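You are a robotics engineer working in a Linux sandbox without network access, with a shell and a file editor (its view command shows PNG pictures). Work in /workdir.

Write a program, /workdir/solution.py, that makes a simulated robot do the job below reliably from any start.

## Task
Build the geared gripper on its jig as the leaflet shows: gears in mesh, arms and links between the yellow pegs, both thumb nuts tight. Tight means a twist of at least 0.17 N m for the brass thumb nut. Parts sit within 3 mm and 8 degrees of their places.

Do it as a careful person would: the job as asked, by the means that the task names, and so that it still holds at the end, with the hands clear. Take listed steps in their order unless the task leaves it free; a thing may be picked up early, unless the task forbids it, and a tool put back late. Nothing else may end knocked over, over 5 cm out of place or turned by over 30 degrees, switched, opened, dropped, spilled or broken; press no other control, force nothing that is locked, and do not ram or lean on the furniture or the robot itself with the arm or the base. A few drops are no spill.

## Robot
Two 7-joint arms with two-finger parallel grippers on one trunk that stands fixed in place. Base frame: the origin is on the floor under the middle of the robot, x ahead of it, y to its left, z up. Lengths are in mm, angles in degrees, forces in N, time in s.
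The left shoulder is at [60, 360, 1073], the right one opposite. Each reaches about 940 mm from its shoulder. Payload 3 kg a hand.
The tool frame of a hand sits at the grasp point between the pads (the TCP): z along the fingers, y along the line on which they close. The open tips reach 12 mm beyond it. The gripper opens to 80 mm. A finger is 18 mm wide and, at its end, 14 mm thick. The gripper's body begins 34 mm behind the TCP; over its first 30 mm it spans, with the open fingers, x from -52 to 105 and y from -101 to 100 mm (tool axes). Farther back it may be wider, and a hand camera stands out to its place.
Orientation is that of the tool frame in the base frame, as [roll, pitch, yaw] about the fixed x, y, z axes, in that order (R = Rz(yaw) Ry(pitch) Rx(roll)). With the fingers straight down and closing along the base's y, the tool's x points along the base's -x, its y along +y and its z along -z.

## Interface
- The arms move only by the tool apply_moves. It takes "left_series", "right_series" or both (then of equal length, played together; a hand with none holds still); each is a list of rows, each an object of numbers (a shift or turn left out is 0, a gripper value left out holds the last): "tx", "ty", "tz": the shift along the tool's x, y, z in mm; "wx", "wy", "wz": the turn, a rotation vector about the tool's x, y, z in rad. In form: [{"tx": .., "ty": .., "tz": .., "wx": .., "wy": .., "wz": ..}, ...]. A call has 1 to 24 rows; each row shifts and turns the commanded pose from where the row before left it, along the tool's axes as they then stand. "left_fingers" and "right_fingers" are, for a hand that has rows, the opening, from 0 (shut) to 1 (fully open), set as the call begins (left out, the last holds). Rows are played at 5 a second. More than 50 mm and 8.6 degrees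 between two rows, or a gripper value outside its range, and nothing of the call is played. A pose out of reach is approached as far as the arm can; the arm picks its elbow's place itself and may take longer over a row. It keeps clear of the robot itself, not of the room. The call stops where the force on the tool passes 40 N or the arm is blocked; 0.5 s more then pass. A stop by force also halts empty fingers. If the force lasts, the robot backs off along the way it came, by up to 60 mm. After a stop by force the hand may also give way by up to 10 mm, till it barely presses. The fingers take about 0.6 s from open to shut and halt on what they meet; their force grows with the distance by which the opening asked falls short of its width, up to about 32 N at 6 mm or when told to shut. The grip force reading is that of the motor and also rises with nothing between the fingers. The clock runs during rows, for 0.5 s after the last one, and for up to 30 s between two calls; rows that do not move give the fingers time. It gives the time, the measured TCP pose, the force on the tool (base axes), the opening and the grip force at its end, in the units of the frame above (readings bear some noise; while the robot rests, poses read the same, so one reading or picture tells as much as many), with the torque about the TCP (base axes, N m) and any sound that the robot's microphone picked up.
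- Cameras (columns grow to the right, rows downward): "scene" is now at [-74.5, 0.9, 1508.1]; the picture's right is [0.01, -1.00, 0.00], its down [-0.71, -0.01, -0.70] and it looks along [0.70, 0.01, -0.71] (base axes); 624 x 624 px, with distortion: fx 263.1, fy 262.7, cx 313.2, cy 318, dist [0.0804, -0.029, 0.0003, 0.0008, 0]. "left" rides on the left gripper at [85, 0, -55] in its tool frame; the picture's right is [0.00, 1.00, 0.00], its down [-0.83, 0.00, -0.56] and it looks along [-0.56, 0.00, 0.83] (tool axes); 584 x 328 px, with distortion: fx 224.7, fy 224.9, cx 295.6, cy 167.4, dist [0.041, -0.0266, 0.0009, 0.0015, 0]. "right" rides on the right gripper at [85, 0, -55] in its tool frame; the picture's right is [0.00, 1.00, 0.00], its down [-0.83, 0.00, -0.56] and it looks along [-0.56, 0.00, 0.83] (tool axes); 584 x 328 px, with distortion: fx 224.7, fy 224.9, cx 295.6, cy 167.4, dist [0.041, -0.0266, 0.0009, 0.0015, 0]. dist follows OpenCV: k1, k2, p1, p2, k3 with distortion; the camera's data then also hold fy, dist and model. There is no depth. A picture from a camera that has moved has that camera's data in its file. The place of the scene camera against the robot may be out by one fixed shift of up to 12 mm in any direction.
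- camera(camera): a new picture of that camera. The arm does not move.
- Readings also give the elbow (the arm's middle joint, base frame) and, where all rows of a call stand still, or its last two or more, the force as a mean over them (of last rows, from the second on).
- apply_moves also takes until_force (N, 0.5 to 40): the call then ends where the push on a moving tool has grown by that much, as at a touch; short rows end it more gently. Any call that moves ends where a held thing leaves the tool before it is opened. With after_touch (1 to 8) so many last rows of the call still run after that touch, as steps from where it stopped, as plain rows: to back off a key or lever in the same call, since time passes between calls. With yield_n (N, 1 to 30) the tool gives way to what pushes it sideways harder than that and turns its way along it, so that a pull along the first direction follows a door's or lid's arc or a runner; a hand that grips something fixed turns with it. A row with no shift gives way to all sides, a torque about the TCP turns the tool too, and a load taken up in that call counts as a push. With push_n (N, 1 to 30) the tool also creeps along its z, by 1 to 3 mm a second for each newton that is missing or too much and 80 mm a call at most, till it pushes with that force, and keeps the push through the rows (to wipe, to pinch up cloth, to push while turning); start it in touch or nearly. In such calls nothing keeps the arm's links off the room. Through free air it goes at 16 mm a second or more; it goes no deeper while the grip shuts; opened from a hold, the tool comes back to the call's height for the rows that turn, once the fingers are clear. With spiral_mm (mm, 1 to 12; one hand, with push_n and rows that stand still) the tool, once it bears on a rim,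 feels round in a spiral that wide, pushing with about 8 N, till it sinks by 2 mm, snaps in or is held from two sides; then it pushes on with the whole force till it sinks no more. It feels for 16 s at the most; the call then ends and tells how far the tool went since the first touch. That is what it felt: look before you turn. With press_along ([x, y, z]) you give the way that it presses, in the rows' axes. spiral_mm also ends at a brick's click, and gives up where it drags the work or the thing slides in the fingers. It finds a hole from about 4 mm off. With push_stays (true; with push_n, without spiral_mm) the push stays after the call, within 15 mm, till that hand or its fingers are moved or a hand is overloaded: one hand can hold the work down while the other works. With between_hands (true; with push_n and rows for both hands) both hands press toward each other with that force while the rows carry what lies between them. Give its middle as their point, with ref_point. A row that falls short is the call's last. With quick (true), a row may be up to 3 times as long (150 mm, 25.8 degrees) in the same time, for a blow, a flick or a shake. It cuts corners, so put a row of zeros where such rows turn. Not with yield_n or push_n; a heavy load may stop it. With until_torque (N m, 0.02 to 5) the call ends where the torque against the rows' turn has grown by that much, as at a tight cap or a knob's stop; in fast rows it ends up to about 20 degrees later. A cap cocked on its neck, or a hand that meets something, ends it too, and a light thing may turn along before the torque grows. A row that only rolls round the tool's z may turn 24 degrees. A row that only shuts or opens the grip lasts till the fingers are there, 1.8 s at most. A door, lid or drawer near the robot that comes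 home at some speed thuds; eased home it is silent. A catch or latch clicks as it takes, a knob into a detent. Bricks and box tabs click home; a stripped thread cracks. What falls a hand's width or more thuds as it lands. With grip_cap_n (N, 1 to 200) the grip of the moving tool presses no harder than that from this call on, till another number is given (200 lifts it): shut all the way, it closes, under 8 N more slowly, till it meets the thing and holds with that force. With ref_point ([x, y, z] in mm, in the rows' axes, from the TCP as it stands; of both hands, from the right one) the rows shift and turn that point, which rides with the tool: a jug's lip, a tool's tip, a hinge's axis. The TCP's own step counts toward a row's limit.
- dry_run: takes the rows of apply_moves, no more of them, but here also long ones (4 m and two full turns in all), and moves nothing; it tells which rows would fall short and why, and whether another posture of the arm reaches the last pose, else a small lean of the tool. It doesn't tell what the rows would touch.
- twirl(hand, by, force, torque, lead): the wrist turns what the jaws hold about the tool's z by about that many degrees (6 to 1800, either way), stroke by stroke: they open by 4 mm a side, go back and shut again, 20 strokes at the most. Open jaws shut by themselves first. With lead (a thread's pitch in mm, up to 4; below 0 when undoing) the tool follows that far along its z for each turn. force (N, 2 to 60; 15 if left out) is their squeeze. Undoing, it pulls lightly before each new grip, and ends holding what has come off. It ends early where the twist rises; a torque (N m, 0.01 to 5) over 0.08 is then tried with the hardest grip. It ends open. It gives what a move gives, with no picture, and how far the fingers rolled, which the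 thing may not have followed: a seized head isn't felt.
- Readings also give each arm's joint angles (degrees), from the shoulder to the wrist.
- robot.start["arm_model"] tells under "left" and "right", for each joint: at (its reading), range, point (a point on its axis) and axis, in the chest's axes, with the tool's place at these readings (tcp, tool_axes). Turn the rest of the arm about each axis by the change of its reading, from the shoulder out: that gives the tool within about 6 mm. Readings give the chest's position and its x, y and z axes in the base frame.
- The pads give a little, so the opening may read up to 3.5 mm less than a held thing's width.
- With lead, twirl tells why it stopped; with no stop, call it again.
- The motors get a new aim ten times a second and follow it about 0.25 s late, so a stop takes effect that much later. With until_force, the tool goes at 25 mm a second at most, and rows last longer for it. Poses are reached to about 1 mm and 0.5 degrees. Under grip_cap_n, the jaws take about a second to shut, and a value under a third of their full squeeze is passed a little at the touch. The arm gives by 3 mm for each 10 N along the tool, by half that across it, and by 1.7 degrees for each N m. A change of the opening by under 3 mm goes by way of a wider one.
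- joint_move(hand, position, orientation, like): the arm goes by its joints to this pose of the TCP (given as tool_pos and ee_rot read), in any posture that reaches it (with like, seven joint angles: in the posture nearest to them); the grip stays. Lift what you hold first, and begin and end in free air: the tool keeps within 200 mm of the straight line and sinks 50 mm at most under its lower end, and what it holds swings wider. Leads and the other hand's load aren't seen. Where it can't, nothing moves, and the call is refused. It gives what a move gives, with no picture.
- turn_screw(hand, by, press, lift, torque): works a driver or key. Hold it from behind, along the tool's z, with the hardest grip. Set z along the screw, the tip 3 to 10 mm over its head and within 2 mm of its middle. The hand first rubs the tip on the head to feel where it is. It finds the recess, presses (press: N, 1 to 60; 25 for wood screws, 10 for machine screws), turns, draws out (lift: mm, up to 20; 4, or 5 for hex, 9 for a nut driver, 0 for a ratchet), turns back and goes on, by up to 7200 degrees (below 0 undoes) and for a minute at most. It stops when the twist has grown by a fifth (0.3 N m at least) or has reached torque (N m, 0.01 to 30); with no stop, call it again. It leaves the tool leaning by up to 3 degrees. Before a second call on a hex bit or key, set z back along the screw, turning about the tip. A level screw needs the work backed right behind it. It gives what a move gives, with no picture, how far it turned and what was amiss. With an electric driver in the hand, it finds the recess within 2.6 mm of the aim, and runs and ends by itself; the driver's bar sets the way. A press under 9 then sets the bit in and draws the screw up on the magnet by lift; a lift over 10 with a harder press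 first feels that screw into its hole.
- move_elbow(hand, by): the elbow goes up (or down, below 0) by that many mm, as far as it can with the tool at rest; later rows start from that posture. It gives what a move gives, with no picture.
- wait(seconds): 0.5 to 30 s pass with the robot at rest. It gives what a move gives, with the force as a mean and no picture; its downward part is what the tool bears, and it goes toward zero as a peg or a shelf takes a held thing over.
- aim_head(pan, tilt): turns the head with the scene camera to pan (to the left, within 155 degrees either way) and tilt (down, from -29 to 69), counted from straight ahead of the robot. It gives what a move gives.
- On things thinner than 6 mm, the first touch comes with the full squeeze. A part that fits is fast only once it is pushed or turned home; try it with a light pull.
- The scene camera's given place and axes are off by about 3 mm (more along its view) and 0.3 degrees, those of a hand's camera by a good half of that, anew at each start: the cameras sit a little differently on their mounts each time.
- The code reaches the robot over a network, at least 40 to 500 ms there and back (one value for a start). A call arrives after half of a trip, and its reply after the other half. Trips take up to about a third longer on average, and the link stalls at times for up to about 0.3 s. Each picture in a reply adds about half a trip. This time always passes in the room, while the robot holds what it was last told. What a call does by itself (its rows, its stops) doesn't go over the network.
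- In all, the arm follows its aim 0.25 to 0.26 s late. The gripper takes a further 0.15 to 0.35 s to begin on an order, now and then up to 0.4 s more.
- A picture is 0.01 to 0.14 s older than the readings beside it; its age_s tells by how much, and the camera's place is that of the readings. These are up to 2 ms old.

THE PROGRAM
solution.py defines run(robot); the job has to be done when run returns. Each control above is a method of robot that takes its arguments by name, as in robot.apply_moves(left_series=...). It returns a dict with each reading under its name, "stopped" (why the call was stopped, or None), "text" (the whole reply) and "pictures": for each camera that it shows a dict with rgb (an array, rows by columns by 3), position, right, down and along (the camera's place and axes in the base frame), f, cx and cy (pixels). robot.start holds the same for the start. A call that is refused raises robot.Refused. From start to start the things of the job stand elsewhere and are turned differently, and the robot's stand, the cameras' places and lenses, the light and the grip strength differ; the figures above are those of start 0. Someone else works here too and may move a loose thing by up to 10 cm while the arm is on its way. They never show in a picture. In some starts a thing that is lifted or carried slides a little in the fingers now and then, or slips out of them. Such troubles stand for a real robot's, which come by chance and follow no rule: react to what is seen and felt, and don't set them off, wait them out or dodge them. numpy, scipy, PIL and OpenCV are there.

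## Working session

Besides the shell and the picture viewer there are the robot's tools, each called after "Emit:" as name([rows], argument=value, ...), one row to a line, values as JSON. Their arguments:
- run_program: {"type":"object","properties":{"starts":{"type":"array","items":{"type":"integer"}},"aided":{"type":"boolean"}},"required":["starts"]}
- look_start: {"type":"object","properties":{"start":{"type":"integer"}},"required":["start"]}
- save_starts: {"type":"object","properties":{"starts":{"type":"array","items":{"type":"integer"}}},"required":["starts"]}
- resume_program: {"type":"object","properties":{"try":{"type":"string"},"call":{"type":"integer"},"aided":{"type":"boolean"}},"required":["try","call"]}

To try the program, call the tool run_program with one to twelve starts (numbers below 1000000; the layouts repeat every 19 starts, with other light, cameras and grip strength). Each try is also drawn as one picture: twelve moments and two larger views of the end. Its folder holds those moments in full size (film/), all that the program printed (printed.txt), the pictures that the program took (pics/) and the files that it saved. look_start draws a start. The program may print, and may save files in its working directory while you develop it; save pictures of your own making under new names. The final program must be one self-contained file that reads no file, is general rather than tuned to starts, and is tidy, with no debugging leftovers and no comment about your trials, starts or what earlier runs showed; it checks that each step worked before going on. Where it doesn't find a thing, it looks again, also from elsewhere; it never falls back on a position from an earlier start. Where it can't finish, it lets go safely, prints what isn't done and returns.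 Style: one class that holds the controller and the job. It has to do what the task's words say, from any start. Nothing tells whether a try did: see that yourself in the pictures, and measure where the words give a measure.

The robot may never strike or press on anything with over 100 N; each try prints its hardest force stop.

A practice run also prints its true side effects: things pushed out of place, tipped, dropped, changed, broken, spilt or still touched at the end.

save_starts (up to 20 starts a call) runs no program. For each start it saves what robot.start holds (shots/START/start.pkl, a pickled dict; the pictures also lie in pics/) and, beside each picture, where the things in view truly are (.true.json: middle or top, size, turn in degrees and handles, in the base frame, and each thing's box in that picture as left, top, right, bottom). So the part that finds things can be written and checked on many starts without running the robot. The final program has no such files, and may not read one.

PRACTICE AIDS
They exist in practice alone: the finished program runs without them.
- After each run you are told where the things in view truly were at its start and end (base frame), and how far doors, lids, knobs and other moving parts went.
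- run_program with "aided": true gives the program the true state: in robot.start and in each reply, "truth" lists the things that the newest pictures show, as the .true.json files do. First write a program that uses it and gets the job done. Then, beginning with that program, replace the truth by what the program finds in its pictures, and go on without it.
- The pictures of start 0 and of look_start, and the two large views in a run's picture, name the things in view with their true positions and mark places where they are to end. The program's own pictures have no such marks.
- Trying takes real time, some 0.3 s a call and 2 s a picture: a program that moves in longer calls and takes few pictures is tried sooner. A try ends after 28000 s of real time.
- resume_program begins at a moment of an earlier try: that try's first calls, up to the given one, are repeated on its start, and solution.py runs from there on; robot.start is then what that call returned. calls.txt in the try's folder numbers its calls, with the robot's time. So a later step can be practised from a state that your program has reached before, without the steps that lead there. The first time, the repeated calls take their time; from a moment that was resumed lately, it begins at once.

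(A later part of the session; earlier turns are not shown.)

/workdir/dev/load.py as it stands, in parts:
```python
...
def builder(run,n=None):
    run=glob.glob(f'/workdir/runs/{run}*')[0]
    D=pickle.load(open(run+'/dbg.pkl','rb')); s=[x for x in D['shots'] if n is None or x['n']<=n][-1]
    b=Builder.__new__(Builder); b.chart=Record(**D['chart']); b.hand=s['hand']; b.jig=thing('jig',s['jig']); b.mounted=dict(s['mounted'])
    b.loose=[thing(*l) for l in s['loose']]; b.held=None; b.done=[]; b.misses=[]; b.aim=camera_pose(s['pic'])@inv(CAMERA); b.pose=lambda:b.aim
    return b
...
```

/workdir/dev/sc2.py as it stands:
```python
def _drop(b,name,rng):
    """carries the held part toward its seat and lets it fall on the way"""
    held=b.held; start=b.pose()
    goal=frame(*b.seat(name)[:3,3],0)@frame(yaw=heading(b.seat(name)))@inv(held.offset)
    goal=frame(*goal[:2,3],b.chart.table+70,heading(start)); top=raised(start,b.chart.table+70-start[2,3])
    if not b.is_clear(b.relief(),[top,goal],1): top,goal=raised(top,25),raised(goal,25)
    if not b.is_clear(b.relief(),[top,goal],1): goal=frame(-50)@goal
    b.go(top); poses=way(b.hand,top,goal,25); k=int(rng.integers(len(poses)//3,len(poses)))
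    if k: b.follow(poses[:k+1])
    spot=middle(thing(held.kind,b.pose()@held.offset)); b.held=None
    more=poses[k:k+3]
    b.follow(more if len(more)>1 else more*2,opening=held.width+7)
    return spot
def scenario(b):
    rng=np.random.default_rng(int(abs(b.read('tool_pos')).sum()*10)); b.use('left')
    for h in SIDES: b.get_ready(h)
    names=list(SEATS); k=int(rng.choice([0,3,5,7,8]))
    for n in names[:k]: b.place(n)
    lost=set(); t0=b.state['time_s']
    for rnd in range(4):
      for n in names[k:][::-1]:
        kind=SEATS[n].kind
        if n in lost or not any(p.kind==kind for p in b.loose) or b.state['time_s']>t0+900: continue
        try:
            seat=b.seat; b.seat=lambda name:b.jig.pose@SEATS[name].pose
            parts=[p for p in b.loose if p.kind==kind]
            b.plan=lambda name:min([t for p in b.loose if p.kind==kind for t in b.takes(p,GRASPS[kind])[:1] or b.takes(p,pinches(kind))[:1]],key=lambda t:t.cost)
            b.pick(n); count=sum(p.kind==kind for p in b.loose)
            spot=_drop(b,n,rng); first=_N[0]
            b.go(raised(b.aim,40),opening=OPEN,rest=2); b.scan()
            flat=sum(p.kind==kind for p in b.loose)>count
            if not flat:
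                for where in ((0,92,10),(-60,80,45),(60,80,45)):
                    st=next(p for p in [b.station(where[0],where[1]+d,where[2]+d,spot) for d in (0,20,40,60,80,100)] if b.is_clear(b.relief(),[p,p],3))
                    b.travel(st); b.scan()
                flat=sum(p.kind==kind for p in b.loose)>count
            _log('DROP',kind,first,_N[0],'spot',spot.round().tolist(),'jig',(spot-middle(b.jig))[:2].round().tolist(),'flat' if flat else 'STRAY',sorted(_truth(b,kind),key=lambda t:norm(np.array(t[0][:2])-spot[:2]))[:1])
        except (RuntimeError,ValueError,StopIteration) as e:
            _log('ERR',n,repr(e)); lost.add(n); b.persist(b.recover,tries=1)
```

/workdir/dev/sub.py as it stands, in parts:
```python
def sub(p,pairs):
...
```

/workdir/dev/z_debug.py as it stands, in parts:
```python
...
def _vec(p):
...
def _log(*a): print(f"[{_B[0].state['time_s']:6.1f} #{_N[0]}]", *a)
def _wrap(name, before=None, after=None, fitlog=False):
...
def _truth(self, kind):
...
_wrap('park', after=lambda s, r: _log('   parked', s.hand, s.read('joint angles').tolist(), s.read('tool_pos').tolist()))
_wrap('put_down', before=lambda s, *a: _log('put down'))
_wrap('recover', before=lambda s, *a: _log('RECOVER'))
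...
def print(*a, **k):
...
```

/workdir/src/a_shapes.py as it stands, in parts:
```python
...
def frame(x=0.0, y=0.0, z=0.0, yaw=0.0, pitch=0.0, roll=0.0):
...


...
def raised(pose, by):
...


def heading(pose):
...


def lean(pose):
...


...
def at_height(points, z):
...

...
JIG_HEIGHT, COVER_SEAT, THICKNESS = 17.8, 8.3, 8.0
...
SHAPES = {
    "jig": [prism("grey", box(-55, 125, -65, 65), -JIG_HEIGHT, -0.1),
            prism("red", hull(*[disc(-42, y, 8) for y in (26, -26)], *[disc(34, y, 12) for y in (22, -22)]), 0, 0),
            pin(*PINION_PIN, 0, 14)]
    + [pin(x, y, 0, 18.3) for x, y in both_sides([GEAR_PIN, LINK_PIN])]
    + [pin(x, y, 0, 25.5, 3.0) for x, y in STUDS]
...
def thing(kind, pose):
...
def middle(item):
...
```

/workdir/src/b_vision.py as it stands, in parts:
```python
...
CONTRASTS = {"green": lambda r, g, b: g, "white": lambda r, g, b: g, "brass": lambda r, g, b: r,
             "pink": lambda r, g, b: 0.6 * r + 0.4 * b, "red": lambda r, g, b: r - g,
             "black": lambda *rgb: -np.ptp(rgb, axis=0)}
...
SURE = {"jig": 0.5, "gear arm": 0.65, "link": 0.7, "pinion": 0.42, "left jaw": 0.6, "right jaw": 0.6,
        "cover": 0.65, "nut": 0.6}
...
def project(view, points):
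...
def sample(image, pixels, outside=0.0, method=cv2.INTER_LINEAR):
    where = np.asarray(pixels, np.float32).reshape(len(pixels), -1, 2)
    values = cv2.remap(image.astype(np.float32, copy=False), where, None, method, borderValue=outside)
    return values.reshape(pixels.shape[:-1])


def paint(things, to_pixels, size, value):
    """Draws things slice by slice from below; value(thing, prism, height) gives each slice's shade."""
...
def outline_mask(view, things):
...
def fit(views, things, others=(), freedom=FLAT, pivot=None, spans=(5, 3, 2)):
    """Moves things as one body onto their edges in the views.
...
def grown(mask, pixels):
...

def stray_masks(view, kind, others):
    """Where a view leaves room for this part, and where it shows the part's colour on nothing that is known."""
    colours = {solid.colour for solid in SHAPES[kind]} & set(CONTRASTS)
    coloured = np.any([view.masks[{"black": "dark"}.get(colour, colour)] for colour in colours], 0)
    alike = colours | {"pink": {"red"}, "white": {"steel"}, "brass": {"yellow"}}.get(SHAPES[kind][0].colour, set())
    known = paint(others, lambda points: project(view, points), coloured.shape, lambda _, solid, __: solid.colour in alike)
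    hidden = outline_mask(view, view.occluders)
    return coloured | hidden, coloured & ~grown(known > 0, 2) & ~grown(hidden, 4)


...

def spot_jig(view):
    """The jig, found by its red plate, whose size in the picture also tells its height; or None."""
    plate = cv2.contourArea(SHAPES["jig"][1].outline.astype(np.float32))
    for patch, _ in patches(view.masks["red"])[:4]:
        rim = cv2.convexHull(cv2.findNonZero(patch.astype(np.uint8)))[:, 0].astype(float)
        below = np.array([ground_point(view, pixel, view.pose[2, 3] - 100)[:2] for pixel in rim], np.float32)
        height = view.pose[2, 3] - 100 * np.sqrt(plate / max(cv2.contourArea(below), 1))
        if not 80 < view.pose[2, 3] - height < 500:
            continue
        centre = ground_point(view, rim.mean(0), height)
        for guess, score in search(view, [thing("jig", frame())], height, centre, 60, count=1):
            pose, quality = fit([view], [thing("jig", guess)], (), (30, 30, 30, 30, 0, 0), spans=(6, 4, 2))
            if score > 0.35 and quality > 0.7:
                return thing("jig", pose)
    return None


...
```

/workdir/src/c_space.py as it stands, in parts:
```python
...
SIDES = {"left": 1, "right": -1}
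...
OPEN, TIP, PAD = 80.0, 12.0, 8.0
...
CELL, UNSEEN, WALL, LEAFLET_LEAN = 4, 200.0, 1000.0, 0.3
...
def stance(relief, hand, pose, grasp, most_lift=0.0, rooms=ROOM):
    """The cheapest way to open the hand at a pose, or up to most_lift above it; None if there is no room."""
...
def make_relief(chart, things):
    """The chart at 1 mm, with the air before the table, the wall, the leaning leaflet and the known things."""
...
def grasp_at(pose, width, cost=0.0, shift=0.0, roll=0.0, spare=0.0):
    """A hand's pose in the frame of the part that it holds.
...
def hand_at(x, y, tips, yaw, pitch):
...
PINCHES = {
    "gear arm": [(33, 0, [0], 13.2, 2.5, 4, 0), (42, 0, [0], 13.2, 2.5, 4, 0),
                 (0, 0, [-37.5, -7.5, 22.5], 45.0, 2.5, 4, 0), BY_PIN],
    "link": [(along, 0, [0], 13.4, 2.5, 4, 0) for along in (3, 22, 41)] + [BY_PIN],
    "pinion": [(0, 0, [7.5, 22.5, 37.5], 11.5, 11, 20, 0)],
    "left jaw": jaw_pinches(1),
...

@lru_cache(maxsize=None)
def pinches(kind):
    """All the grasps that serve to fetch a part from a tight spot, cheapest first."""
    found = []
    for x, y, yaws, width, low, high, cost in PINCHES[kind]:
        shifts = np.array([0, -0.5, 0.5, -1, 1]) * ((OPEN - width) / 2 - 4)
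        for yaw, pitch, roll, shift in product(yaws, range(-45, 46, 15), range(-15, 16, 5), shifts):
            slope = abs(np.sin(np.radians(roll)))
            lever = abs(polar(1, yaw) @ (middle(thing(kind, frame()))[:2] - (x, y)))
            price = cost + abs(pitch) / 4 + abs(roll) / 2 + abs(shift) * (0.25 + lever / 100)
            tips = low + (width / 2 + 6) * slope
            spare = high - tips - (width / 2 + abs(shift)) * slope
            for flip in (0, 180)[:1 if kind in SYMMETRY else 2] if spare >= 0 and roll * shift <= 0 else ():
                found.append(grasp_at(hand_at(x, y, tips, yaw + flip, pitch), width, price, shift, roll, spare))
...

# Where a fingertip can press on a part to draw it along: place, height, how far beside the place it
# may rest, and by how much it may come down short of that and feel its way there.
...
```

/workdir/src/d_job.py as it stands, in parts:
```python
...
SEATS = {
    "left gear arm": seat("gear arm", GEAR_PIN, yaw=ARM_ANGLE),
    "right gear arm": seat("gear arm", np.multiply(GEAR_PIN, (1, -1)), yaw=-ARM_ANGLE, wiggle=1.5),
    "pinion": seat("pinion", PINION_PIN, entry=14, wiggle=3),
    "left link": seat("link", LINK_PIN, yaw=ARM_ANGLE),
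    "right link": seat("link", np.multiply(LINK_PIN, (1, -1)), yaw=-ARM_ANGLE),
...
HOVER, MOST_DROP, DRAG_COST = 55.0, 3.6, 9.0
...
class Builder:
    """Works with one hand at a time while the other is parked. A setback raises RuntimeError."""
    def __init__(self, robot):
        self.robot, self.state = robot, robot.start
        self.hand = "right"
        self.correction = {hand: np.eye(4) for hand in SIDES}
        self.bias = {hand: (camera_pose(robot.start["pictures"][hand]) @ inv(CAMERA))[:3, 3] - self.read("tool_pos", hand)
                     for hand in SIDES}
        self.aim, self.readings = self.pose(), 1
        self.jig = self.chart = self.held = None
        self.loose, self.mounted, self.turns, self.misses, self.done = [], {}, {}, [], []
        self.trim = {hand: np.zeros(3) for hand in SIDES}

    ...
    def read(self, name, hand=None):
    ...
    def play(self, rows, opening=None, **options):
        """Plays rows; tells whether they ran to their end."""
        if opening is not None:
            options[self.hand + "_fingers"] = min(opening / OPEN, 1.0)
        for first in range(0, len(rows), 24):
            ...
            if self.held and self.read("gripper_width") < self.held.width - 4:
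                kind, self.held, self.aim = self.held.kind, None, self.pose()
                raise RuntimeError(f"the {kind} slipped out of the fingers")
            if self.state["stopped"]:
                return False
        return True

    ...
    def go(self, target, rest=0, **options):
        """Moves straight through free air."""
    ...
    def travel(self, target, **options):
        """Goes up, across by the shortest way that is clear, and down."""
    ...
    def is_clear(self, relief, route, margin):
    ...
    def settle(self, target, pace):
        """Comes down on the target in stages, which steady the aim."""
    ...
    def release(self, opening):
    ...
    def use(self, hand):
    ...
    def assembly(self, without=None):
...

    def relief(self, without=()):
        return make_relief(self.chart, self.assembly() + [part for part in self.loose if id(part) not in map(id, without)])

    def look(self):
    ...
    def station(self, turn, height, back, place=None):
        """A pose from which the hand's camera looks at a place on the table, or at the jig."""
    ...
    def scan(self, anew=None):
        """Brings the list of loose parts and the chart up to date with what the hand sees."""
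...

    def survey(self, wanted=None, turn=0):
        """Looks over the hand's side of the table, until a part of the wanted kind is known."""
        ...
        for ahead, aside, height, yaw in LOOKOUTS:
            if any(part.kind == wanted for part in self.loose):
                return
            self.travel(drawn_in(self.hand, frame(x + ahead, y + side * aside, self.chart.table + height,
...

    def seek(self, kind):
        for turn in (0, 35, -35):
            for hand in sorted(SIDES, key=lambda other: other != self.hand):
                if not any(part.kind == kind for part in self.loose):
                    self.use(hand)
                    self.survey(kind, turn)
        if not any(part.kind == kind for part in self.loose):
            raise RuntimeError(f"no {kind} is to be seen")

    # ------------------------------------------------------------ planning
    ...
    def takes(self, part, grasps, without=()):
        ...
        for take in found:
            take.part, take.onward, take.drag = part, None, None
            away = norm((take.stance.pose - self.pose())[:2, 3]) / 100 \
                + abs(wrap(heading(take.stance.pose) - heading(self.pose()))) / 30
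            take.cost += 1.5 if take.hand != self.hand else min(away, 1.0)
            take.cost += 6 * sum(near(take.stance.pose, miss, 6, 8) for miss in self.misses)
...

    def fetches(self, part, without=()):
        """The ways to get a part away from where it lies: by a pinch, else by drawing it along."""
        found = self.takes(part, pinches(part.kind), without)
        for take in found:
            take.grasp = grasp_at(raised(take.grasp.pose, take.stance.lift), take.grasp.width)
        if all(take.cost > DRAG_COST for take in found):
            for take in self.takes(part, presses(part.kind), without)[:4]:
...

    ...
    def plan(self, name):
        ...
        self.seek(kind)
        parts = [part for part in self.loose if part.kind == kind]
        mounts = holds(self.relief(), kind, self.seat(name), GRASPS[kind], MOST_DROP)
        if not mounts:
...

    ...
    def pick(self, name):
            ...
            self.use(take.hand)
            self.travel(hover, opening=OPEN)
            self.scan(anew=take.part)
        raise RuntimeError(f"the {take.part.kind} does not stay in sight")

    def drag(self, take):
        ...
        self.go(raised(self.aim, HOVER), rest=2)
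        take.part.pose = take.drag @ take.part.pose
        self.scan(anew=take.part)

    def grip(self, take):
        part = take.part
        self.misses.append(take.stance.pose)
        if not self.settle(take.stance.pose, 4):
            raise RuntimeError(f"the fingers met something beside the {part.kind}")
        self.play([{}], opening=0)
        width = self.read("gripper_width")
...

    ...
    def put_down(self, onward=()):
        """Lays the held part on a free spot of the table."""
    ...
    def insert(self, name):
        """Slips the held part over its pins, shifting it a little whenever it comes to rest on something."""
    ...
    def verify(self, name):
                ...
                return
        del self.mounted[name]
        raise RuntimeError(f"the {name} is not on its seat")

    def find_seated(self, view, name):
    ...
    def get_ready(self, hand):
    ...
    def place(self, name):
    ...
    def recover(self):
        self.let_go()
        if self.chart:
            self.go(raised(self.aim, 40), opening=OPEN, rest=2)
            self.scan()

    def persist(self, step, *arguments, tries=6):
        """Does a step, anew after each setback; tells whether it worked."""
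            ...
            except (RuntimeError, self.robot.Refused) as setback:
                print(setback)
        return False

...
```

View /tmp/a.png

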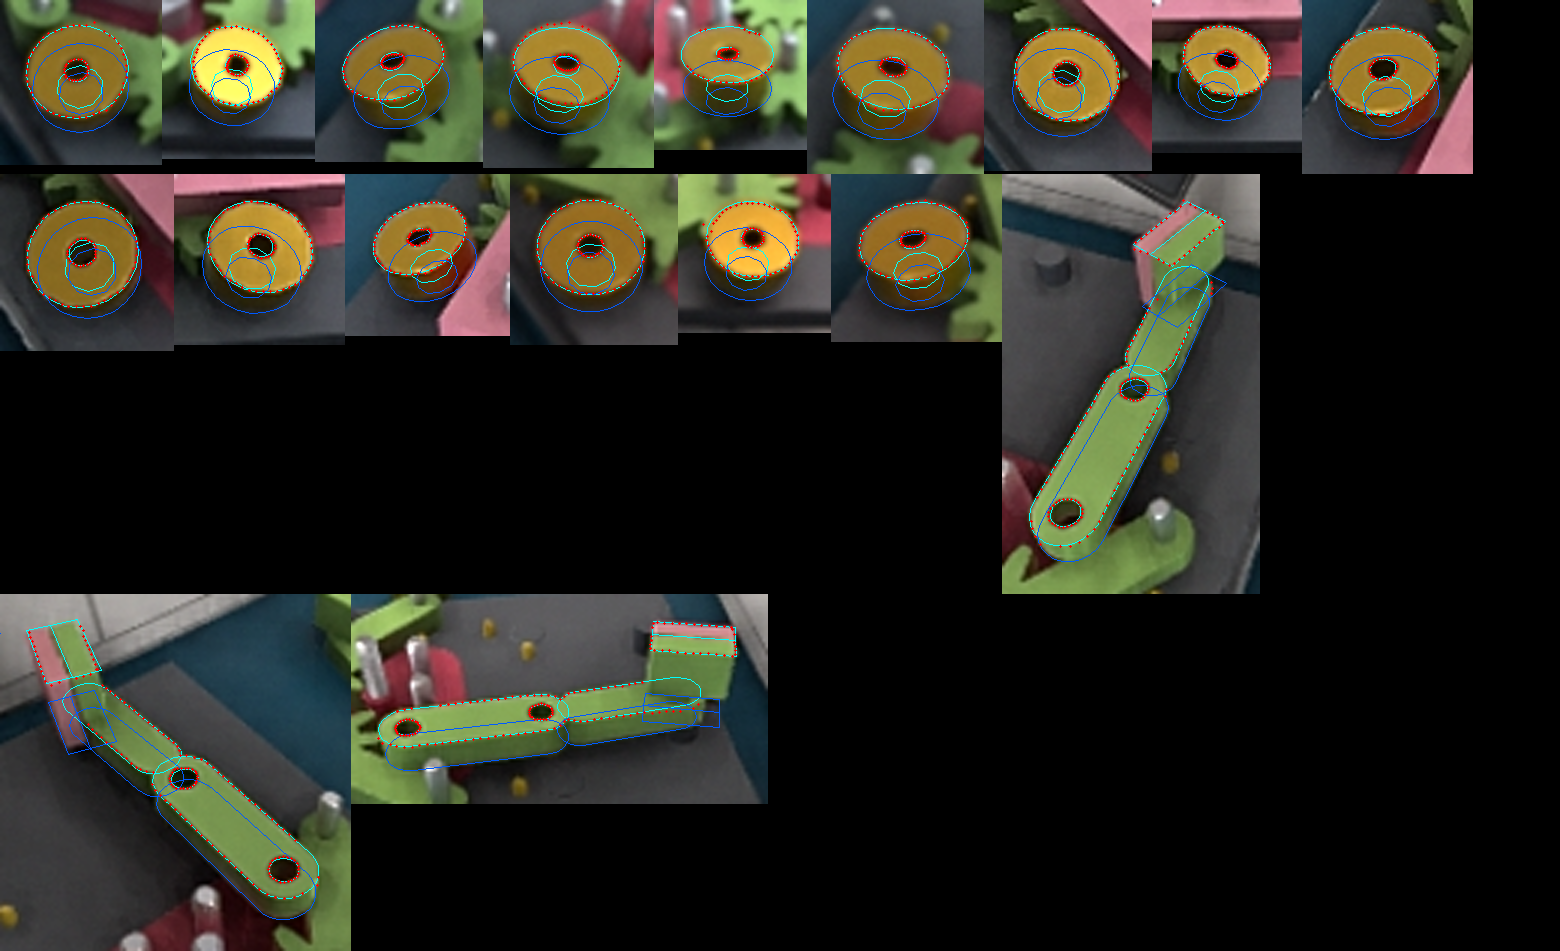

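```bash
cd /workdir && python - <<'E'
import sys; sys.path.insert(0,'dev')
from sub import sub
s=open('src/b_vision.py').read()
i=s.index('def stray_masks'); j=s.index('def spot_jig')
s=s[:i]+'''def stray_masks(view, kind, others, ground):
    """Where a view leaves room for this part, and where it shows the part's colour on nothing that is known."""
    colours = {solid.colour for solid in SHAPES[kind]} & set(CONTRASTS)
    coloured = np.any([view.masks[{"black": "dark"}.get(colour, colour)] for colour in colours], 0)
    colours |= {"pink": {"red"}, "white": {"steel"}, "brass": {"yellow"}}.get(SHAPES[kind][0].colour, set())
    known = paint(others, lambda points: project(view, points), coloured.shape, lambda _, solid, __: solid.colour in colours)
    hidden, before_ground = outline_mask(view, view.occluders), np.zeros(coloured.shape, bool)
    pixels = project(view, ground).astype(int)[:, ::-1]
    before_ground[tuple(pixels[np.all((pixels >= 0) & (pixels < coloured.shape), 1)].T)] = True
    return coloured | hidden, coloured & grown(before_ground, 5) & ~grown(known > 0, 2) & ~grown(hidden, 4)


def surface(kind):
    """Points on the coloured faces of a part, counted from its middle."""
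    points = []
    for solid in [solid for solid in SHAPES[kind] if solid.colour in CONTRASTS]:
        grid = product(*[np.arange(low, high, 3) for low, high in zip(solid.outline.min(0), solid.outline.max(0))])
        inside = [point for point in grid if cv2.pointPolygonTest(solid.outline.astype(np.float32), point, False) > 0]
        points += [at_height(np.vstack([inside, solid.points]), z) for z in (solid.low, solid.high)]
    return np.vstack(points) - middle(thing(kind, frame()))


def evolve(views, masks, kind, lump):
    """Poses of a part's middle that fit the masks round a lump of points, best first."""
    random, gaps, wanted = np.random.default_rng(0), [], []
    points = random.permutation(surface(kind))[:200]
    for view, (allowed, fresh) in zip(views, masks):
        pixels = random.permutation(np.argwhere(fresh)[:, ::-1]).astype(np.float32)
        wanted.append(pixels[KDTree(project(view, lump)).query(pixels)[0] < 8][:50])
        gaps.append(ndimage.distance_transform_edt(~allowed).clip(0, 8))

    def mismatch(values):
        turns = Rotation.from_euler("xyz", values[:, :2:-1], degrees=True).as_matrix()
        total = np.maximum(norm(values[:, 4:], axis=1) - 60, 0)
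        for view, gap, pixels in zip(views, gaps, wanted):
            drawn = project(view, points @ turns.transpose(0, 2, 1) + values[:, None, :3]).astype(np.float32)
            squares = (np.sum(drawn ** 2, 2, keepdims=True) - 2 * drawn @ pixels.T).min(1) + np.sum(pixels ** 2, 1)
            total += sample(gap, drawn, 1).mean(1) + np.sqrt(squares.clip(0, 144)).sum(1) / max(len(pixels), 1)
        return total

    best = np.array([[*lump.mean(0), yaw, 0, 0] for yaw in range(0, 360, 10)])
    for spread in np.geomspace(1.5, 0.1, 20):
        steps = random.normal(size=(len(best), 16, 6)) * (5, 5, 4, 15, 15, 15) * (np.arange(16) > 0)[:, None]
        values = best[:, None] + spread * steps
        costs = mismatch(values.reshape(-1, 6)).reshape(len(best), -1)
        best = values[np.arange(len(best)), costs.argmin(1)]
    return [frame(*values) for values in best[np.argsort(costs.min(1))]]


def find_stray(views, kind, others, space, ground):
    """A part that may lean, somewhere in a grid of points and seen against the ground points; or None."""
    masks, home = [stray_masks(view, kind, others, ground) for view in views], frame(*-middle(thing(kind, frame())))
    votes = [sample(0.6 * allowed + 0.4 * fresh, project(view, space)) for view, (allowed, fresh) in zip(views, masks)]
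    labels = ndimage.label(np.mean(votes, 0) > 0.83)[0]
    sizes = np.bincount(labels.ravel())[1:]
    for label in [label + 1 for label in np.argsort(-sizes)[:3] if sizes[label] > 10]:
        tries = [fit(views, [thing(kind, guess @ home)], others, (5, 5, 5, 10, 10, 10), guess, (5, 3, 2, 2))
                 for guess in evolve(views, masks, kind, space[labels == label])[:12]]
        pose, quality = max(tries, key=lambda result: result[1])
        if quality > 0.85 * SURE[kind]:
            return thing(kind, pose)
    return None


'''+s[j:]
open('src/b_vision.py','w').write(s)
sub('c_space.py',[
('''# Where a fingertip can press''','''@lru_cache(maxsize=None)
def rescues(kind):
    """The grasps on a part that leans or lies on something; the fingers may reach below it."""
    found = []
    for x, y, yaws, width, low, high, cost in PINCHES[kind]:
        for yaw, flip, pitch, roll in product(yaws, (0, 180), range(-45, 46, 15), range(-30, 31, 10)):
            tips = low - 1 - width / 2 * abs(np.sin(np.radians(roll)))
            found.append(grasp_at(hand_at(x, y, tips, yaw + flip, pitch), width,
                                  cost + abs(pitch) / 6 + abs(roll) / 3, 0, roll, high - low + 1))
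    return sorted(found, key=lambda grasp: grasp.cost)


# Where a fingertip can press'''),
])
sub('d_job.py',[
('''                kind, self.held, self.aim = self.held.kind, None, self.pose()
                raise RuntimeError(f"the {kind} slipped out of the fingers")
''','''                self.lost.append(thing(self.held.kind, self.pose() @ self.held.offset))
                self.held, self.aim = None, self.pose()
                raise RuntimeError(f"the {self.lost[-1].kind} slipped out of the fingers")
'''),
("""        self.loose, self.mounted, self.turns, self.misses, self.done = [], {}, {}, [], []
""","""        self.loose, self.lost, self.misses, self.done = [], [], [], []
        self.mounted, self.turns = {}, {}
"""),
('''    def seek(self, kind):
        for turn in (0, 35, -35):
            for hand in sorted(SIDES, key=lambda other: other != self.hand):
                if not any(part.kind == kind for part in self.loose):
                    self.use(hand)
                    self.survey(kind, turn)
        if not any(part.kind == kind for part in self.loose):
            raise RuntimeError(f"no {kind} is to be seen")
''','''    def hunt(self, kind, place):
        """Looks from three sides for a part near this place that may lie askew; gives it, or None."""
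        relief, table, views = self.relief(), self.chart.table, []
        for turn, height, back in (0, 92, 10), (-60, 80, 45), (60, 80, 45):
            turn += 12 * (0, 1, -1)[self.setbacks % 3]
            stations = [self.station(turn, height + more, back + more, place) for more in range(0, 121, 20)]
            self.travel(next((pose for pose in stations if self.is_clear(relief, [pose, pose], 3)), stations[-1]),
                        opening=OPEN)
            views.append(self.look())
        across = np.arange(-105, 106, 3)
        space = np.stack(np.meshgrid(place[0] + across, place[1] + across, table + np.arange(3, 66, 3)), -1)
        bare = make_relief(self.chart, []).heights[::CELL, ::CELL] < table + 45
        return find_stray(views, kind, self.assembly() + self.loose, space, at_height(self.chart.ground[bare], table))

    def seek(self, kind):
        """Sees to lost parts, then looks about until a part of this kind is known to lie on the table."""
        self.retrieve()
        for turn in (0, 35, -35):
            for hand in sorted(SIDES, key=lambda other: other != self.hand):
                if not self.stock(kind):
                    self.use(hand)
                    self.survey(kind, turn)
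            if not self.stock(kind):
                self.lost.append(thing(kind, self.jig.pose))
                self.retrieve()
        if not self.stock(kind):
            raise RuntimeError(f"no {kind} is to be seen")

    def retrieve(self):
        """Finds each lost part, and lays it on the table unless it lies there."""
        while self.lost:
            part = self.hunt(self.lost[-1].kind, middle(self.lost[-1]))
            if part and (lean(part.pose) > 4 or middle(part)[2] > self.chart.table + THICKNESS / 2 + 2):
                self.lost[-1] = part
                takes = self.takes(part, rescues(part.kind))
                if not takes:
                    raise RuntimeError(f"no hand has room to take the {part.kind} from where it fell")
                take = min(takes, key=lambda take: take.cost + lean(take.stance.pose) / 6)
                self.use(take.hand)
                self.travel(raised(take.stance.pose, HOVER), opening=take.stance.opening)
                self.grip(take)
            elif part:
                self.loose.append(thing(part.kind, frame(*part.pose[:2, 3], self.chart.table, heading(part.pose))))
            self.lost.pop()
            if self.held:
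                self.put_down()
'''),
('''            if any(part.kind == wanted for part in self.loose):
                return''','''            if self.stock(wanted):
                return'''),
('''    def relief(self, without=()):''','''    def stock(self, kind):
        return [part for part in self.loose if part.kind == kind]

    def relief(self, without=()):'''),
("        parts = [part for part in self.loose if part.kind == kind]\n","        parts = self.stock(kind)\n"),
('''            self.travel(hover, opening=OPEN)
            self.scan(anew=take.part)
''','''            self.travel(hover, opening=OPEN)
            self.check(take.part)
'''),
('''        take.part.pose = take.drag @ take.part.pose
        self.scan(anew=take.part)
''','''        take.part.pose = take.drag @ take.part.pose
        self.check(take.part)
'''),
('''    def survey(self, wanted=None, turn=0):''','''    def check(self, part):
        """Looks afresh for a part below the hand; one that does not show counts as lost."""
        count = len(self.stock(part.kind))
        self.scan(anew=part)
        self.lost += [part] * (len(self.stock(part.kind)) < count)

    def survey(self, wanted=None, turn=0):'''),
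('''        self.misses.append(take.stance.pose)
        if not self.settle(take.stance.pose, 4):
            raise RuntimeError(f"the fingers met something beside the {part.kind}")
''','''        self.misses.append(take.stance.pose)
        if not self.settle(take.stance.pose, 4):
            raise RuntimeError(f"the fingers met something beside the {part.kind}")
'''),
('''        del self.mounted[name]
        raise RuntimeError(f"the {name} is not on its seat")
''','''        self.give_up(name)

    def give_up(self, name):
        self.lost.append(thing(SEATS[name].kind, self.jig.pose @ self.mounted.pop(name)))
        raise RuntimeError(f"the {name} is not on its seat")
'''),
('''            del self.mounted[name]
            raise RuntimeError(f"the {name} is not on its stud")
''','''            self.give_up(name)
'''),
('''        if self.chart:
            self.go(raised(self.aim, 40), opening=OPEN, rest=2)
            self.scan()
''','''        if self.chart:
            self.go(raised(self.aim, 30), opening=OPEN, rest=2)
            (self.retrieve if self.lost else self.scan)()
'''),
('''                print(setback)
''','''                self.setbacks += 1
                print(setback)
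'''),
("        self.aim, self.readings = self.pose(), 1\n        self.jig","        self.aim, self.readings, self.setbacks = self.pose(), 1, 0\n        self.jig"),
("""        found = self.takes(part, pinches(part.kind), without)
        for take in found:
            take.grasp = grasp_at(raised(take.grasp.pose, take.stance.lift), take.grasp.width)
""","""        found = self.takes(part, pinches(part.kind), without)
"""),
("""            take.part, take.onward, take.drag = part, None, None
""","""            take.part, take.onward, take.drag = part, None, None
            if take.stance.lift:
                take.grasp = grasp_at(raised(take.grasp.pose, take.stance.lift), take.grasp.width)
"""),
])
sub('b_vision.py',[("""    where = np.asarray(pixels, np.float32).reshape(len(pixels), -1, 2)""","""    where = np.asarray(pixels, np.float32).reshape(len(pixels), -1, 2)""")])
sub('/workdir/dev/z_debug.py',[("_wrap('put_down'","""_wrap('hunt', before=lambda s, k, p: _log('HUNT', k, p.round().tolist()), after=lambda s, r, k, p: _log('HUNTED', k, r and _vec(r.pose), r and middle(r).round(), sorted(_truth(s, k), key=lambda t: norm(np.array(t[0][:2]) - p[:2]))[:1]))
_wrap('grip', before=lambda s, t: _log('grip', t.hand, t.part.kind, 'grasp', _vec(t.grasp.pose), 'at', _vec(t.stance.pose), 'open', t.stance.opening) if s.lost else None)
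_wrap('put_down'""")])
E
python - <<'E'
s=open('/workdir/dev/sc2.py').read()
i=s.index('def scenario')
s=s[:i].replace("spot=middle(thing(held.kind,b.pose()@held.offset)); b.held=None","b.held=None").replace("    return spot\n","    b.lost.append(thing(held.kind,b.pose()@held.offset))\n").replace("len(poses)//3,len(poses)","max(0,len(poses)-5),len(poses)")+'''def scenario(b):
    rng=np.random.default_rng(int(abs(b.read('tool_pos')).sum()*10)); b.use('left')
    for h in SIDES: b.get_ready(h)
    bring=Builder.bring_over; count={}
    def dropping(self,name):
        count[name]=count.get(name,0)+1
        if count[name]<=1+(name=='cover'):
            _drop(self,name,rng); _log('DROP',name); raise RuntimeError('dropped '+name)
        return bring(self,name)
    Builder.bring_over=dropping
    Builder.screw_down=lambda self,name:(self.turn(name,self.aim[:2,3],200),self.release(31),self.go(raised(self.aim,40)))
    for n in SEATS:
        if not b.persist(b.place,n,tries=5): break
    print('done',len(b.done))
'''
open('/workdir/dev/sc2.py','w').write(s)
E
sed -i 's/b.misses=\[\];/b.misses=[]; b.lost=[];/' dev/pl.py dev/load.py; dev/sc.sh sc2.py
```

```text
1661 solution.py
```

Emit:
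run_program(starts=[0,3,6,10], aided=true)

```text
start 0: the program ran to its end; ended at 238 s after 127 calls; force stops 0; side effects: none; picture: runs/022_start0/film.png
truly, at the start (base frame, mm): gear arm middle [641.0, 86.0, 750.0], turned 166.0 degrees; straight link middle [609.0, -183.0, 750.0], turned -20.0 degrees; left jaw middle [750.0, -207.0, 751.0], turned -81.0 degrees; gear arm middle [631.0, 201.0, 750.0], turned -16.0 degrees; straight link middle [609.0, -244.0, 750.0], turned -12.0 degrees; right jaw middle [712.0, -296.0, 751.0], turned 105.0 degrees; drive pinion middle [617.0, -294.0, 753.0], turned 19.0 degrees; cover plate middle [771.0, 66.0, 744.0], turned -88.0 degrees; brass thumb nut middle [752.0, 198.0, 747.0], turned -175.0 degrees; brass thumb nut middle [789.0, 147.0, 747.0], turned 169.0 degrees; gripper jig middle [717.0, -60.0, 762.0], turned -90.0 degrees; ink pad middle [650.0, -500.0, 808.0], turned -90.0 degrees; blue lead middle [653.0, 345.0, 743.0]; gripper leaflet middle [888.0, -60.0, 889.0], turned -90.0 degrees; blue plug middle [742.0, 319.0, 746.0], turned -90.0 degrees; blue plug middle [742.0, 371.0, 746.0], turned -90.0 degrees
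truly, at the end (base frame, mm): gear arm middle [605.0, 20.0, 750.0], turned -90.0 degrees; straight link middle [609.0, -183.0, 750.0], turned -20.0 degrees; left jaw middle [750.0, -207.0, 751.0], turned -81.0 degrees; gear arm middle [631.0, 201.0, 750.0], turned -16.0 degrees; straight link middle [609.0, -244.0, 750.0], turned -12.0 degrees; right jaw middle [712.0, -296.0, 751.0], turned 105.0 degrees; drive pinion middle [617.0, -294.0, 753.0], turned 19.0 degrees; cover plate middle [771.0, 66.0, 744.0], turned -88.0 degrees; brass thumb nut middle [752.0, 198.0, 747.0], turned -175.0 degrees; brass thumb nut middle [789.0, 147.0, 747.0], turned 169.0 degrees; blue plug middle [742.0, 319.0, 746.0], turned -90.0 degrees; blue lead middle [653.0, 345.0, 743.0]; blue plug middle [742.0, 371.0, 746.0], turned -90.0 degrees; gripper jig middle [717.0, -60.0, 762.0], turned -90.0 degrees; red plug middle [740.0, 449.0, 746.0], turned -90.0 degrees; ink pad middle [650.0, -500.0, 808.0], turned -90.0 degrees
dropped left gear arm
the jig is not where it was
the jig is not where it was
the jig is not where it was
the jig is not where it was
done 0

start 3: the program ran to its end; ended at 1715 s after 912 calls; force stops 0; side effects: none; picture: runs/022_start3/film.png
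truly, at the start (base frame, mm): gear arm middle [644.0, 65.0, 750.0], turned -1.0 degrees; straight link middle [655.0, -167.0, 750.0], turned 22.0 degrees; left jaw middle [753.0, -177.0, 751.0], turned -83.0 degrees; gear arm middle [633.0, 138.0, 750.0], turned -162.0 degrees; straight link middle [619.0, -264.0, 750.0], turned -16.0 degrees; right jaw middle [727.0, -281.0, 751.0], turned -107.0 degrees; drive pinion middle [713.0, -346.0, 753.0], turned 84.0 degrees; cover plate middle [630.0, 251.0, 744.0], turned 162.0 degrees; brass thumb nut middle [736.0, 128.0, 747.0], turned 140.0 degrees; brass thumb nut middle [727.0, 72.0, 747.0], turned 159.0 degrees; blue lead middle [653.0, 345.0, 743.0]; ink pad middle [650.0, -500.0, 808.0], turned -90.0 degrees; blue plug middle [742.0, 319.0, 746.0], turned -90.0 degrees; blue plug middle [742.0, 371.0, 746.0], turned -90.0 degrees; rubber stamp middle [810.0, -490.0, 839.0], turned -90.0 degrees; gripper jig middle [717.0, -60.0, 762.0], turned -90.0 degrees
truly, at the end (base frame, mm): gear arm middle [693.0, -31.0, 768.0], turned 37.0 degrees; straight link middle [734.0, -83.0, 768.0], turned -39.0 degrees; left jaw middle [751.0, -98.0, 774.0], turned -22.0 degrees; gear arm middle [694.0, -89.0, 768.0], turned -36.0 degrees; straight link middle [734.0, -37.0, 768.0], turned 38.0 degrees; right jaw middle [727.0, -281.0, 751.0], turned -107.0 degrees; drive pinion middle [648.0, -80.0, 771.0], turned 179.0 degrees; cover plate middle [630.0, 251.0, 744.0], turned 162.0 degrees; brass thumb nut middle [736.0, 128.0, 747.0], turned 140.0 degrees; brass thumb nut middle [727.0, 72.0, 747.0], turned 159.0 degrees; gripper jig middle [717.0, -60.0, 762.0], turned -90.0 degrees; gripper leaflet middle [884.0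, -48.0, 889.0], turned -90.0 degrees; red lead middle [654.0, 475.0, 743.0]; blue lead middle [653.0, 345.0, 743.0]; rubber stamp middle [810.0, -490.0, 839.0], turned -90.0 degrees; ink pad middle [650.0, -500.0, 808.0], turned -90.0 degrees
dropped left gear arm
dropped right gear arm
dropped pinion
dropped left link
dropped right link
dropped left jaw
no left jaw is to be seen
no left jaw is to be seen
no left jaw is to be seen
no left jaw is to be seen
done 5

start 6: the program ran to its end; ended at 1877 s after 999 calls; force stops 1, the hardest at 49 N; side effects: none; picture: runs/022_start6/film.png
truly, at the start (base frame, mm): gear arm middle [573.0, 119.0, 750.0], turned -12.0 degrees; straight link middle [599.0, -137.0, 750.0], turned 0.0 degrees; left jaw middle [715.0, -129.0, 751.0], turned -96.0 degrees; gear arm middle [560.0, 229.0, 750.0], turned 83.0 degrees; straight link middle [619.0, -232.0, 750.0], turned 14.0 degrees; right jaw middle [719.0, -235.0, 751.0], turned 57.0 degrees; drive pinion middle [553.0, -199.0, 753.0], turned 29.0 degrees; cover plate middle [713.0, 141.0, 744.0], turned -78.0 degrees; brass thumb nut middle [695.0, 234.0, 747.0], turned 90.0 degrees; brass thumb nut middle [765.0, 245.0, 747.0], turned 152.0 degrees; blue lead middle [603.0, 395.0, 743.0]; blue plug middle [692.0, 369.0, 746.0], turned -90.0 degrees; ink pad middle [600.0, -450.0, 808.0], turned -90.0 degrees; blue plug middle [692.0, 421.0, 746.0], turned -90.0 degrees; rubber stamp middle [760.0, -440.0, 839.0], turned -90.0 degrees; gripper jig middle [667.0, -10.0, 762.0], turned -90.0 degrees
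truly, at the end (base frame, mm): gear arm middle [643.0, -39.0, 768.0], turned -37.0 degrees; straight link middle [684.0, 12.0, 768.0], turned 37.0 degrees; left jaw middle [705.0, 23.0, 777.0], turned -90.0 degrees; gear arm middle [643.0, 18.0, 768.0], turned 37.0 degrees; straight link middle [684.0, -33.0, 768.0], turned -38.0 degrees; right jaw middle [700.0, -40.0, 773.0], turned -121.0 degrees; drive pinion middle [599.0, -30.0, 771.0], turned 91.0 degrees; cover plate middle [713.0, 141.0, 744.0], turned -78.0 degrees; brass thumb nut middle [695.0, 234.0, 747.0], turned 90.0 degrees; brass thumb nut middle [765.0, 245.0, 747.0], turned 152.0 degrees; gripper jig middle [667.0, -10.0, 762.0], turned -90.0 degrees; gripper leaflet middle [838.0, -10.0, 889.0], turned -90.0 degrees; red lead middle [604.0, 525.0, 743.0]; blue lead middle [603.0, 395.0, 743.0]; red plug middle [690.0, 499.0, 746.0], turned -90.0 degrees; blue plug middle [692.0, 421.0, 746.0], turned -90.0 degrees
dropped left gear arm
dropped right gear arm
dropped pinion
dropped left link
no hand has room to take the link from where it fell
the left hand was stopped: None
dropped right link
dropped left jaw
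dropped right jaw
no right jaw is to be seen
no right jaw is to be seen
no right jaw is to be seen
no right jaw is to be seen
done 6

start 10: the program ran to its end; ended at 545 s after 333 calls; force stops 2, the hardest at 48 N; side effects: gr leaflet is still touched; picture: runs/022_start10/film.png
truly, at the start (base frame, mm): gear arm middle [644.0, 81.0, 750.0], turned -27.0 degrees; straight link middle [696.0, -180.0, 750.0], turned 0.0 degrees; left jaw middle [584.0, -97.0, 751.0], turned -170.0 degrees; gear arm middle [638.0, 194.0, 750.0], turned -10.0 degrees; straight link middle [626.0, -230.0, 750.0], turned 174.0 degrees; right jaw middle [737.0, -283.0, 751.0], turned -130.0 degrees; drive pinion middle [645.0, -308.0, 753.0], turned -59.0 degrees; cover plate middle [768.0, 63.0, 744.0], turned -81.0 degrees; brass thumb nut middle [752.0, 159.0, 747.0], turned -178.0 degrees; brass thumb nut middle [714.0, 230.0, 747.0], turned 147.0 degrees; ink pad middle [650.0, -500.0, 808.0], turned -90.0 degrees; blue lead middle [653.0, 345.0, 743.0]; rubber stamp middle [810.0, -490.0, 839.0], turned -90.0 degrees; gripper jig middle [717.0, -60.0, 762.0], turned -90.0 degrees; blue plug middle [742.0, 319.0, 746.0], turned -90.0 degrees; blue plug middle [742.0, 371.0, 746.0], turned -90.0 degrees
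truly, at the end (base frame, mm): gear arm middle [694.0, -89.0, 768.0], turned -37.0 degrees; straight link middle [696.0, -180.0, 750.0], turned 0.0 degrees; left jaw middle [584.0, -97.0, 751.0], turned -170.0 degrees; gear arm middle [693.0, -31.0, 768.0], turned 38.0 degrees; straight link middle [754.0, -68.0, 764.0], turned -168.0 degrees; right jaw middle [737.0, -283.0, 751.0], turned -130.0 degrees; drive pinion middle [649.0, -80.0, 771.0], turned -90.0 degrees; cover plate middle [768.0, 63.0, 744.0], turned -81.0 degrees; brass thumb nut middle [752.0, 159.0, 747.0], turned -178.0 degrees; brass thumb nut middle [714.0, 230.0, 747.0], turned 147.0 degrees; gripper leaflet middle [890.0, -61.0, 889.0], turned -89.0 degrees; gripper jig middle [717.0, -60.0, 762.0], turned -90.0 degrees; red lead middle [654.0, 475.0, 743.0]; blue lead middle [653.0, 345.0, 743.0]; rubber stamp middle [810.0, -490.0, 839.0], turned -90.0 degrees; red plug middle [740.0, 449.0, 746.0], turned -90.0 degrees
dropped left gear arm
dropped right gear arm
dropped pinion
dropped left link
the fingers shut to 7.3 mm on the link
no hand has room to take the link from where it fell
the right hand was stopped: None
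the right hand was stopped: None
done 3
```

```bash
cd /workdir && for r in runs/022_*; do echo == $r $(grep -c verified $r/log.txt); grep -E "HUNTED|grip |Trace|passed its limit|^[a-zA-Z]" $r/log.txt | grep -v "^dropped" | cut -c1-190; done
```

```text
== runs/022_start0 0
[ 157.8 #87] HUNTED gear arm [749.65, -13.03, 760.4, 165.6, 2.49, 10.0] [736.  -9. 764.] [([736.0, -7.0, 770.0], 166.0, 11)]
[ 171.0 #89] grip right gear arm grasp [0.0, 0.0, 13.5, -157.5, 0.0, 0.0] at [749.67, -10.62, 773.68, 7.75, 1.5, -10.19] open 57.0
the jig is not where it was
the jig is not where it was
the jig is not where it was
the jig is not where it was
done 0
== runs/022_start10 3
[ 123.9 #85] HUNTED gear arm [678.84, 30.77, 739.5, -12.99, -0.2, -0.25] [693.  28. 744.] [([693.0, 27.0, 750.0], -13.0, 0)]
[ 251.1 #157] HUNTED gear arm [666.25, -97.91, 758.66, -0.87, -3.3, 1.75] [680. -98. 763.] [([680.0, -99.0, 770.0], -1.0, 4)]
[ 268.8 #159] grip right gear arm grasp [33.0, 0.0, 13.93, 0.0, 0.0, 0.0] at [698.41, -98.82, 774.46, -0.87, -3.3, 1.75] open 25.2
[ 357.9 #221] HUNTED pinion [648.43, -110.45, 757.39, 122.05, -0.59, 0.03] [ 648. -110.  761.] [([649.0, -111.0, 771.0], -58.0, 0)]
[ 371.3 #223] grip right pinion grasp [0.0, 0.0, 22.0, 37.5, 0.0, 0.0] at [648.56, -110.64, 779.39, 69.55, -0.33, 0.48] open 23.5
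[ 461.7 #286] HUNTED link [732.15, -79.81, 761.53, 12.23, 1.88, 8.83] [754. -76. 765.] [([754.0, -72.0, 763.0], -168.0, 120)]
[ 474.7 #289] grip right link grasp [22.0, 0.0, 14.71, 0.0, 0.0, 0.0] at [754.5, -77.09, 775.35, 12.23, 1.88, 8.83] open 25.4
the fingers shut to 7.3 mm on the link
[ 495.9 #306] HUNTED link [832.31, 42.89, 743.46, -50.59, 27.86, -25.34] [847.  27. 736.] [([754.0, -68.0, 764.0], -168.0, 90)]
no hand has room to take the link from where it fell
[ 523.6 #318]    reply stopped in row 4 (right hand): the force on the tool passed its limit at 48 N (the readings are from after the stop); the commanded pose is now the measured one ['stop
the right hand was stopped: None
[ 543.2 #332]    reply stopped in row 5 (right hand): the force on the tool passed its limit at 45 N (the readings are from after the stop); the commanded pose is now the measured one ['stop
the right hand was stopped: None
done 3
== runs/022_start3 5
[ 148.6 #85] HUNTED gear arm [711.0, 37.38, 740.24, -152.71, 0.03, -0.02] [698.  31. 744.] [([698.0, 30.0, 750.0], -153.0, 0)]
[ 295.4 #154] HUNTED gear arm [649.12, -107.31, 757.82, -55.0, 0.81, 0.4] [ 657. -119.  762.] [([657.0, -120.0, 768.0], -55.0, 1)]
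[ 308.1 #156] grip right gear arm grasp [0.0, 0.0, 13.5, 142.5, 0.0, 0.0] at [649.16, -107.52, 771.32, 87.5, -0.89, 0.18] open 57.0
[ 437.6 #228] HUNTED pinion [713.38, -345.51, 739.87, 83.49, 0.32, 0.12] [ 713. -345.  744.] [([713.0, -346.0, 753.0], 84.0, 0)]
[ 522.9 #269] HUNTED pinion [608.86, -54.8, 739.99, 162.38, 0.66, 0.32] [609. -55. 744.] [([608.0, -55.0, 753.0], 163.0, 0)]
[ 605.5 #317] HUNTED link [680.67, -92.04, 765.89, 19.81, 0.04, 1.44] [702. -85. 770.] [([702.0, -85.0, 776.0], 20.0, 0)]
[ 616.6 #319] grip right link grasp [44.6, 0.0, 22.72, 75.0, 0.0, 0.0] at [722.82, -77.42, 788.57, 94.8, -1.39, 0.41] open 17.2
[ 763.8 #402] HUNTED link [767.97, -131.07, 757.56, 119.61, -1.23, -0.06] [ 757. -112.  762.] [([757.0, -112.0, 768.0], 120.0, 1)]
[ 781.5 #404] grip right link grasp [44.6, 0.0, 21.0, -150.0, 0.0, 0.0] at [746.14, -92.7, 779.52, -30.38, 1.04, 0.67] open 17.2
[ 885.6 #465] HUNTED left jaw None None [([751.0, -98.0, 774.0], -22.0, 90)]
[ 956.8 #501] HUNTED left jaw None None [([751.0, -98.0, 774.0], -22.0, 90)]
[1019.8 #536] HUNTED left jaw None None [([751.0, -98.0, 774.0], -22.0, 90)]
[1087.1 #573] HUNTED left jaw None None [([751.0, -98.0, 774.0], -22.0, 90)]
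no left jaw is to be seen
[1154.3 #612] HUNTED left jaw None None [([751.0, -98.0, 774.0], -22.0, 90)]
[1224.2 #648] HUNTED left jaw None None [([751.0, -98.0, 774.0], -22.0, 90)]
[1291.3 #685] HUNTED left jaw None None [([751.0, -98.0, 774.0], -22.0, 90)]
no left jaw is to be seen
[1367.3 #724] HUNTED left jaw None None [([751.0, -98.0, 774.0], -22.0, 90)]
[1431.2 #759] HUNTED left jaw None None [([751.0, -98.0, 774.0], -22.0, 90)]
[1505.4 #797] HUNTED left jaw None None [([751.0, -98.0, 774.0], -22.0, 90)]
no left jaw is to be seen
[1578.7 #837] HUNTED left jaw None None [([751.0, -98.0, 774.0], -22.0, 90)]
[1645.3 #873] HUNTED left jaw None None [([751.0, -98.0, 774.0], -22.0, 90)]
[1714.2 #912] HUNTED left jaw None None [([751.0, -98.0, 774.0], -22.0, 90)]
no left jaw is to be seen
done 5
== runs/022_start6 6
[ 147.7 #86] HUNTED gear arm [605.59, 82.41, 739.26, -16.74, -0.08, 0.41] [619.  78. 743.] [([619.0, 79.0, 750.0], -17.0, 0)]
[ 278.8 #155] HUNTED gear arm [606.38, 31.84, 762.62, -3.62, -8.83, -12.51] [620.  32. 769.] [([643.0, 19.0, 768.0], 38.0, 0)]
[ 293.5 #157] grip left gear arm grasp [0.0, 0.0, 14.56, 22.5, 0.0, 0.0] at [604.54, 34.88, 776.71, 18.36, -3.44, -14.89] open 53.0
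[ 425.2 #237] HUNTED pinion [579.01, -100.14, 739.78, 119.76, -0.49, -0.28] [ 579. -100.  744.] [([580.0, -100.0, 753.0], 29.0, 0)]
[ 511.9 #287] HUNTED link [788.12, 86.44, 743.25, 91.58, -1.32, 71.62] [791. 109. 745.] [([686.0, 20.0, 770.0], 16.0, 32)]
no hand has room to take the link from where it fell
[ 533.7 #298]    reply stopped in row 2 (left hand): the force on the tool passed its limit at 49 N (the readings are from after the stop); the commanded pose is now the measured one ['stops
the left hand was stopped: None
[ 566.1 #319] HUNTED link [662.85, 18.52, 761.0, 15.68, 0.21, 30.19] [685.  23. 764.] [([686.0, 20.0, 770.0], 16.0, 32)]
[ 584.7 #321] grip left link grasp [43.05, 2.69, 22.14, -60.0, -15.0, 0.0] at [706.74, 21.69, 781.34, -44.85, 11.46, 14.68] open 17.2
[ 737.7 #406] HUNTED link [720.43, -1.46, 757.05, -77.64, -0.0, 3.31] [725. -23. 761.] [([726.0, -23.0, 768.0], -77.0, 0)]
[ 748.2 #408] grip left link grasp [44.6, 0.0, 21.0, 60.0, 0.0, 0.0] at [728.79, -45.29, 778.02, -17.68, -2.87, 1.65] open 17.2
[ 862.2 #473] HUNTED left jaw [673.4, -19.06, 774.27, -6.28, 12.03, 2.21] [709. -37. 770.] [([711.0, -37.0, 777.0], -96.0, 13)]
[ 874.1 #475] grip right left jaw grasp [2.85, -0.93, 13.5, -18.05, 0.0, 0.0] at [678.8, -21.12, 786.83, -24.75, 12.11, -1.68] open 27.2
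[1007.4 #553] HUNTED right jaw None None [([700.0, -40.0, 773.0], -121.0, 91)]
[1079.7 #588] HUNTED right jaw None None [([700.0, -40.0, 773.0], -121.0, 91)]
[1144.5 #623] HUNTED right jaw None None [([700.0, -40.0, 773.0], -121.0, 91)]
[1211.5 #662] HUNTED right jaw None None [([700.0, -40.0, 773.0], -121.0, 91)]
no right jaw is to be seen
[1282.4 #701] HUNTED right jaw None None [([700.0, -40.0, 773.0], -121.0, 91)]
[1360.3 #736] HUNTED right jaw None None [([700.0, -40.0, 773.0], -121.0, 91)]
[1423.7 #773] HUNTED right jaw None None [([700.0, -40.0, 773.0], -121.0, 91)]
no right jaw is to be seen
[1502.0 #812] HUNTED right jaw None None [([700.0, -40.0, 773.0], -121.0, 91)]
[1578.5 #848] HUNTED right jaw None None [([700.0, -40.0, 773.0], -121.0, 91)]
[1662.6 #887] HUNTED right jaw None None [([700.0, -40.0, 773.0], -121.0, 91)]
no right jaw is to be seen
[1739.1 #926] HUNTED right jaw None None [([700.0, -40.0, 773.0], -121.0, 91)]
[1810.6 #962] HUNTED right jaw None None [([700.0, -40.0, 773.0], -121.0, 91)]
[1876.7 #999] HUNTED right jaw None None [([700.0, -40.0, 773.0], -121.0, 91)]
no right jaw is to be seen
done 6
```

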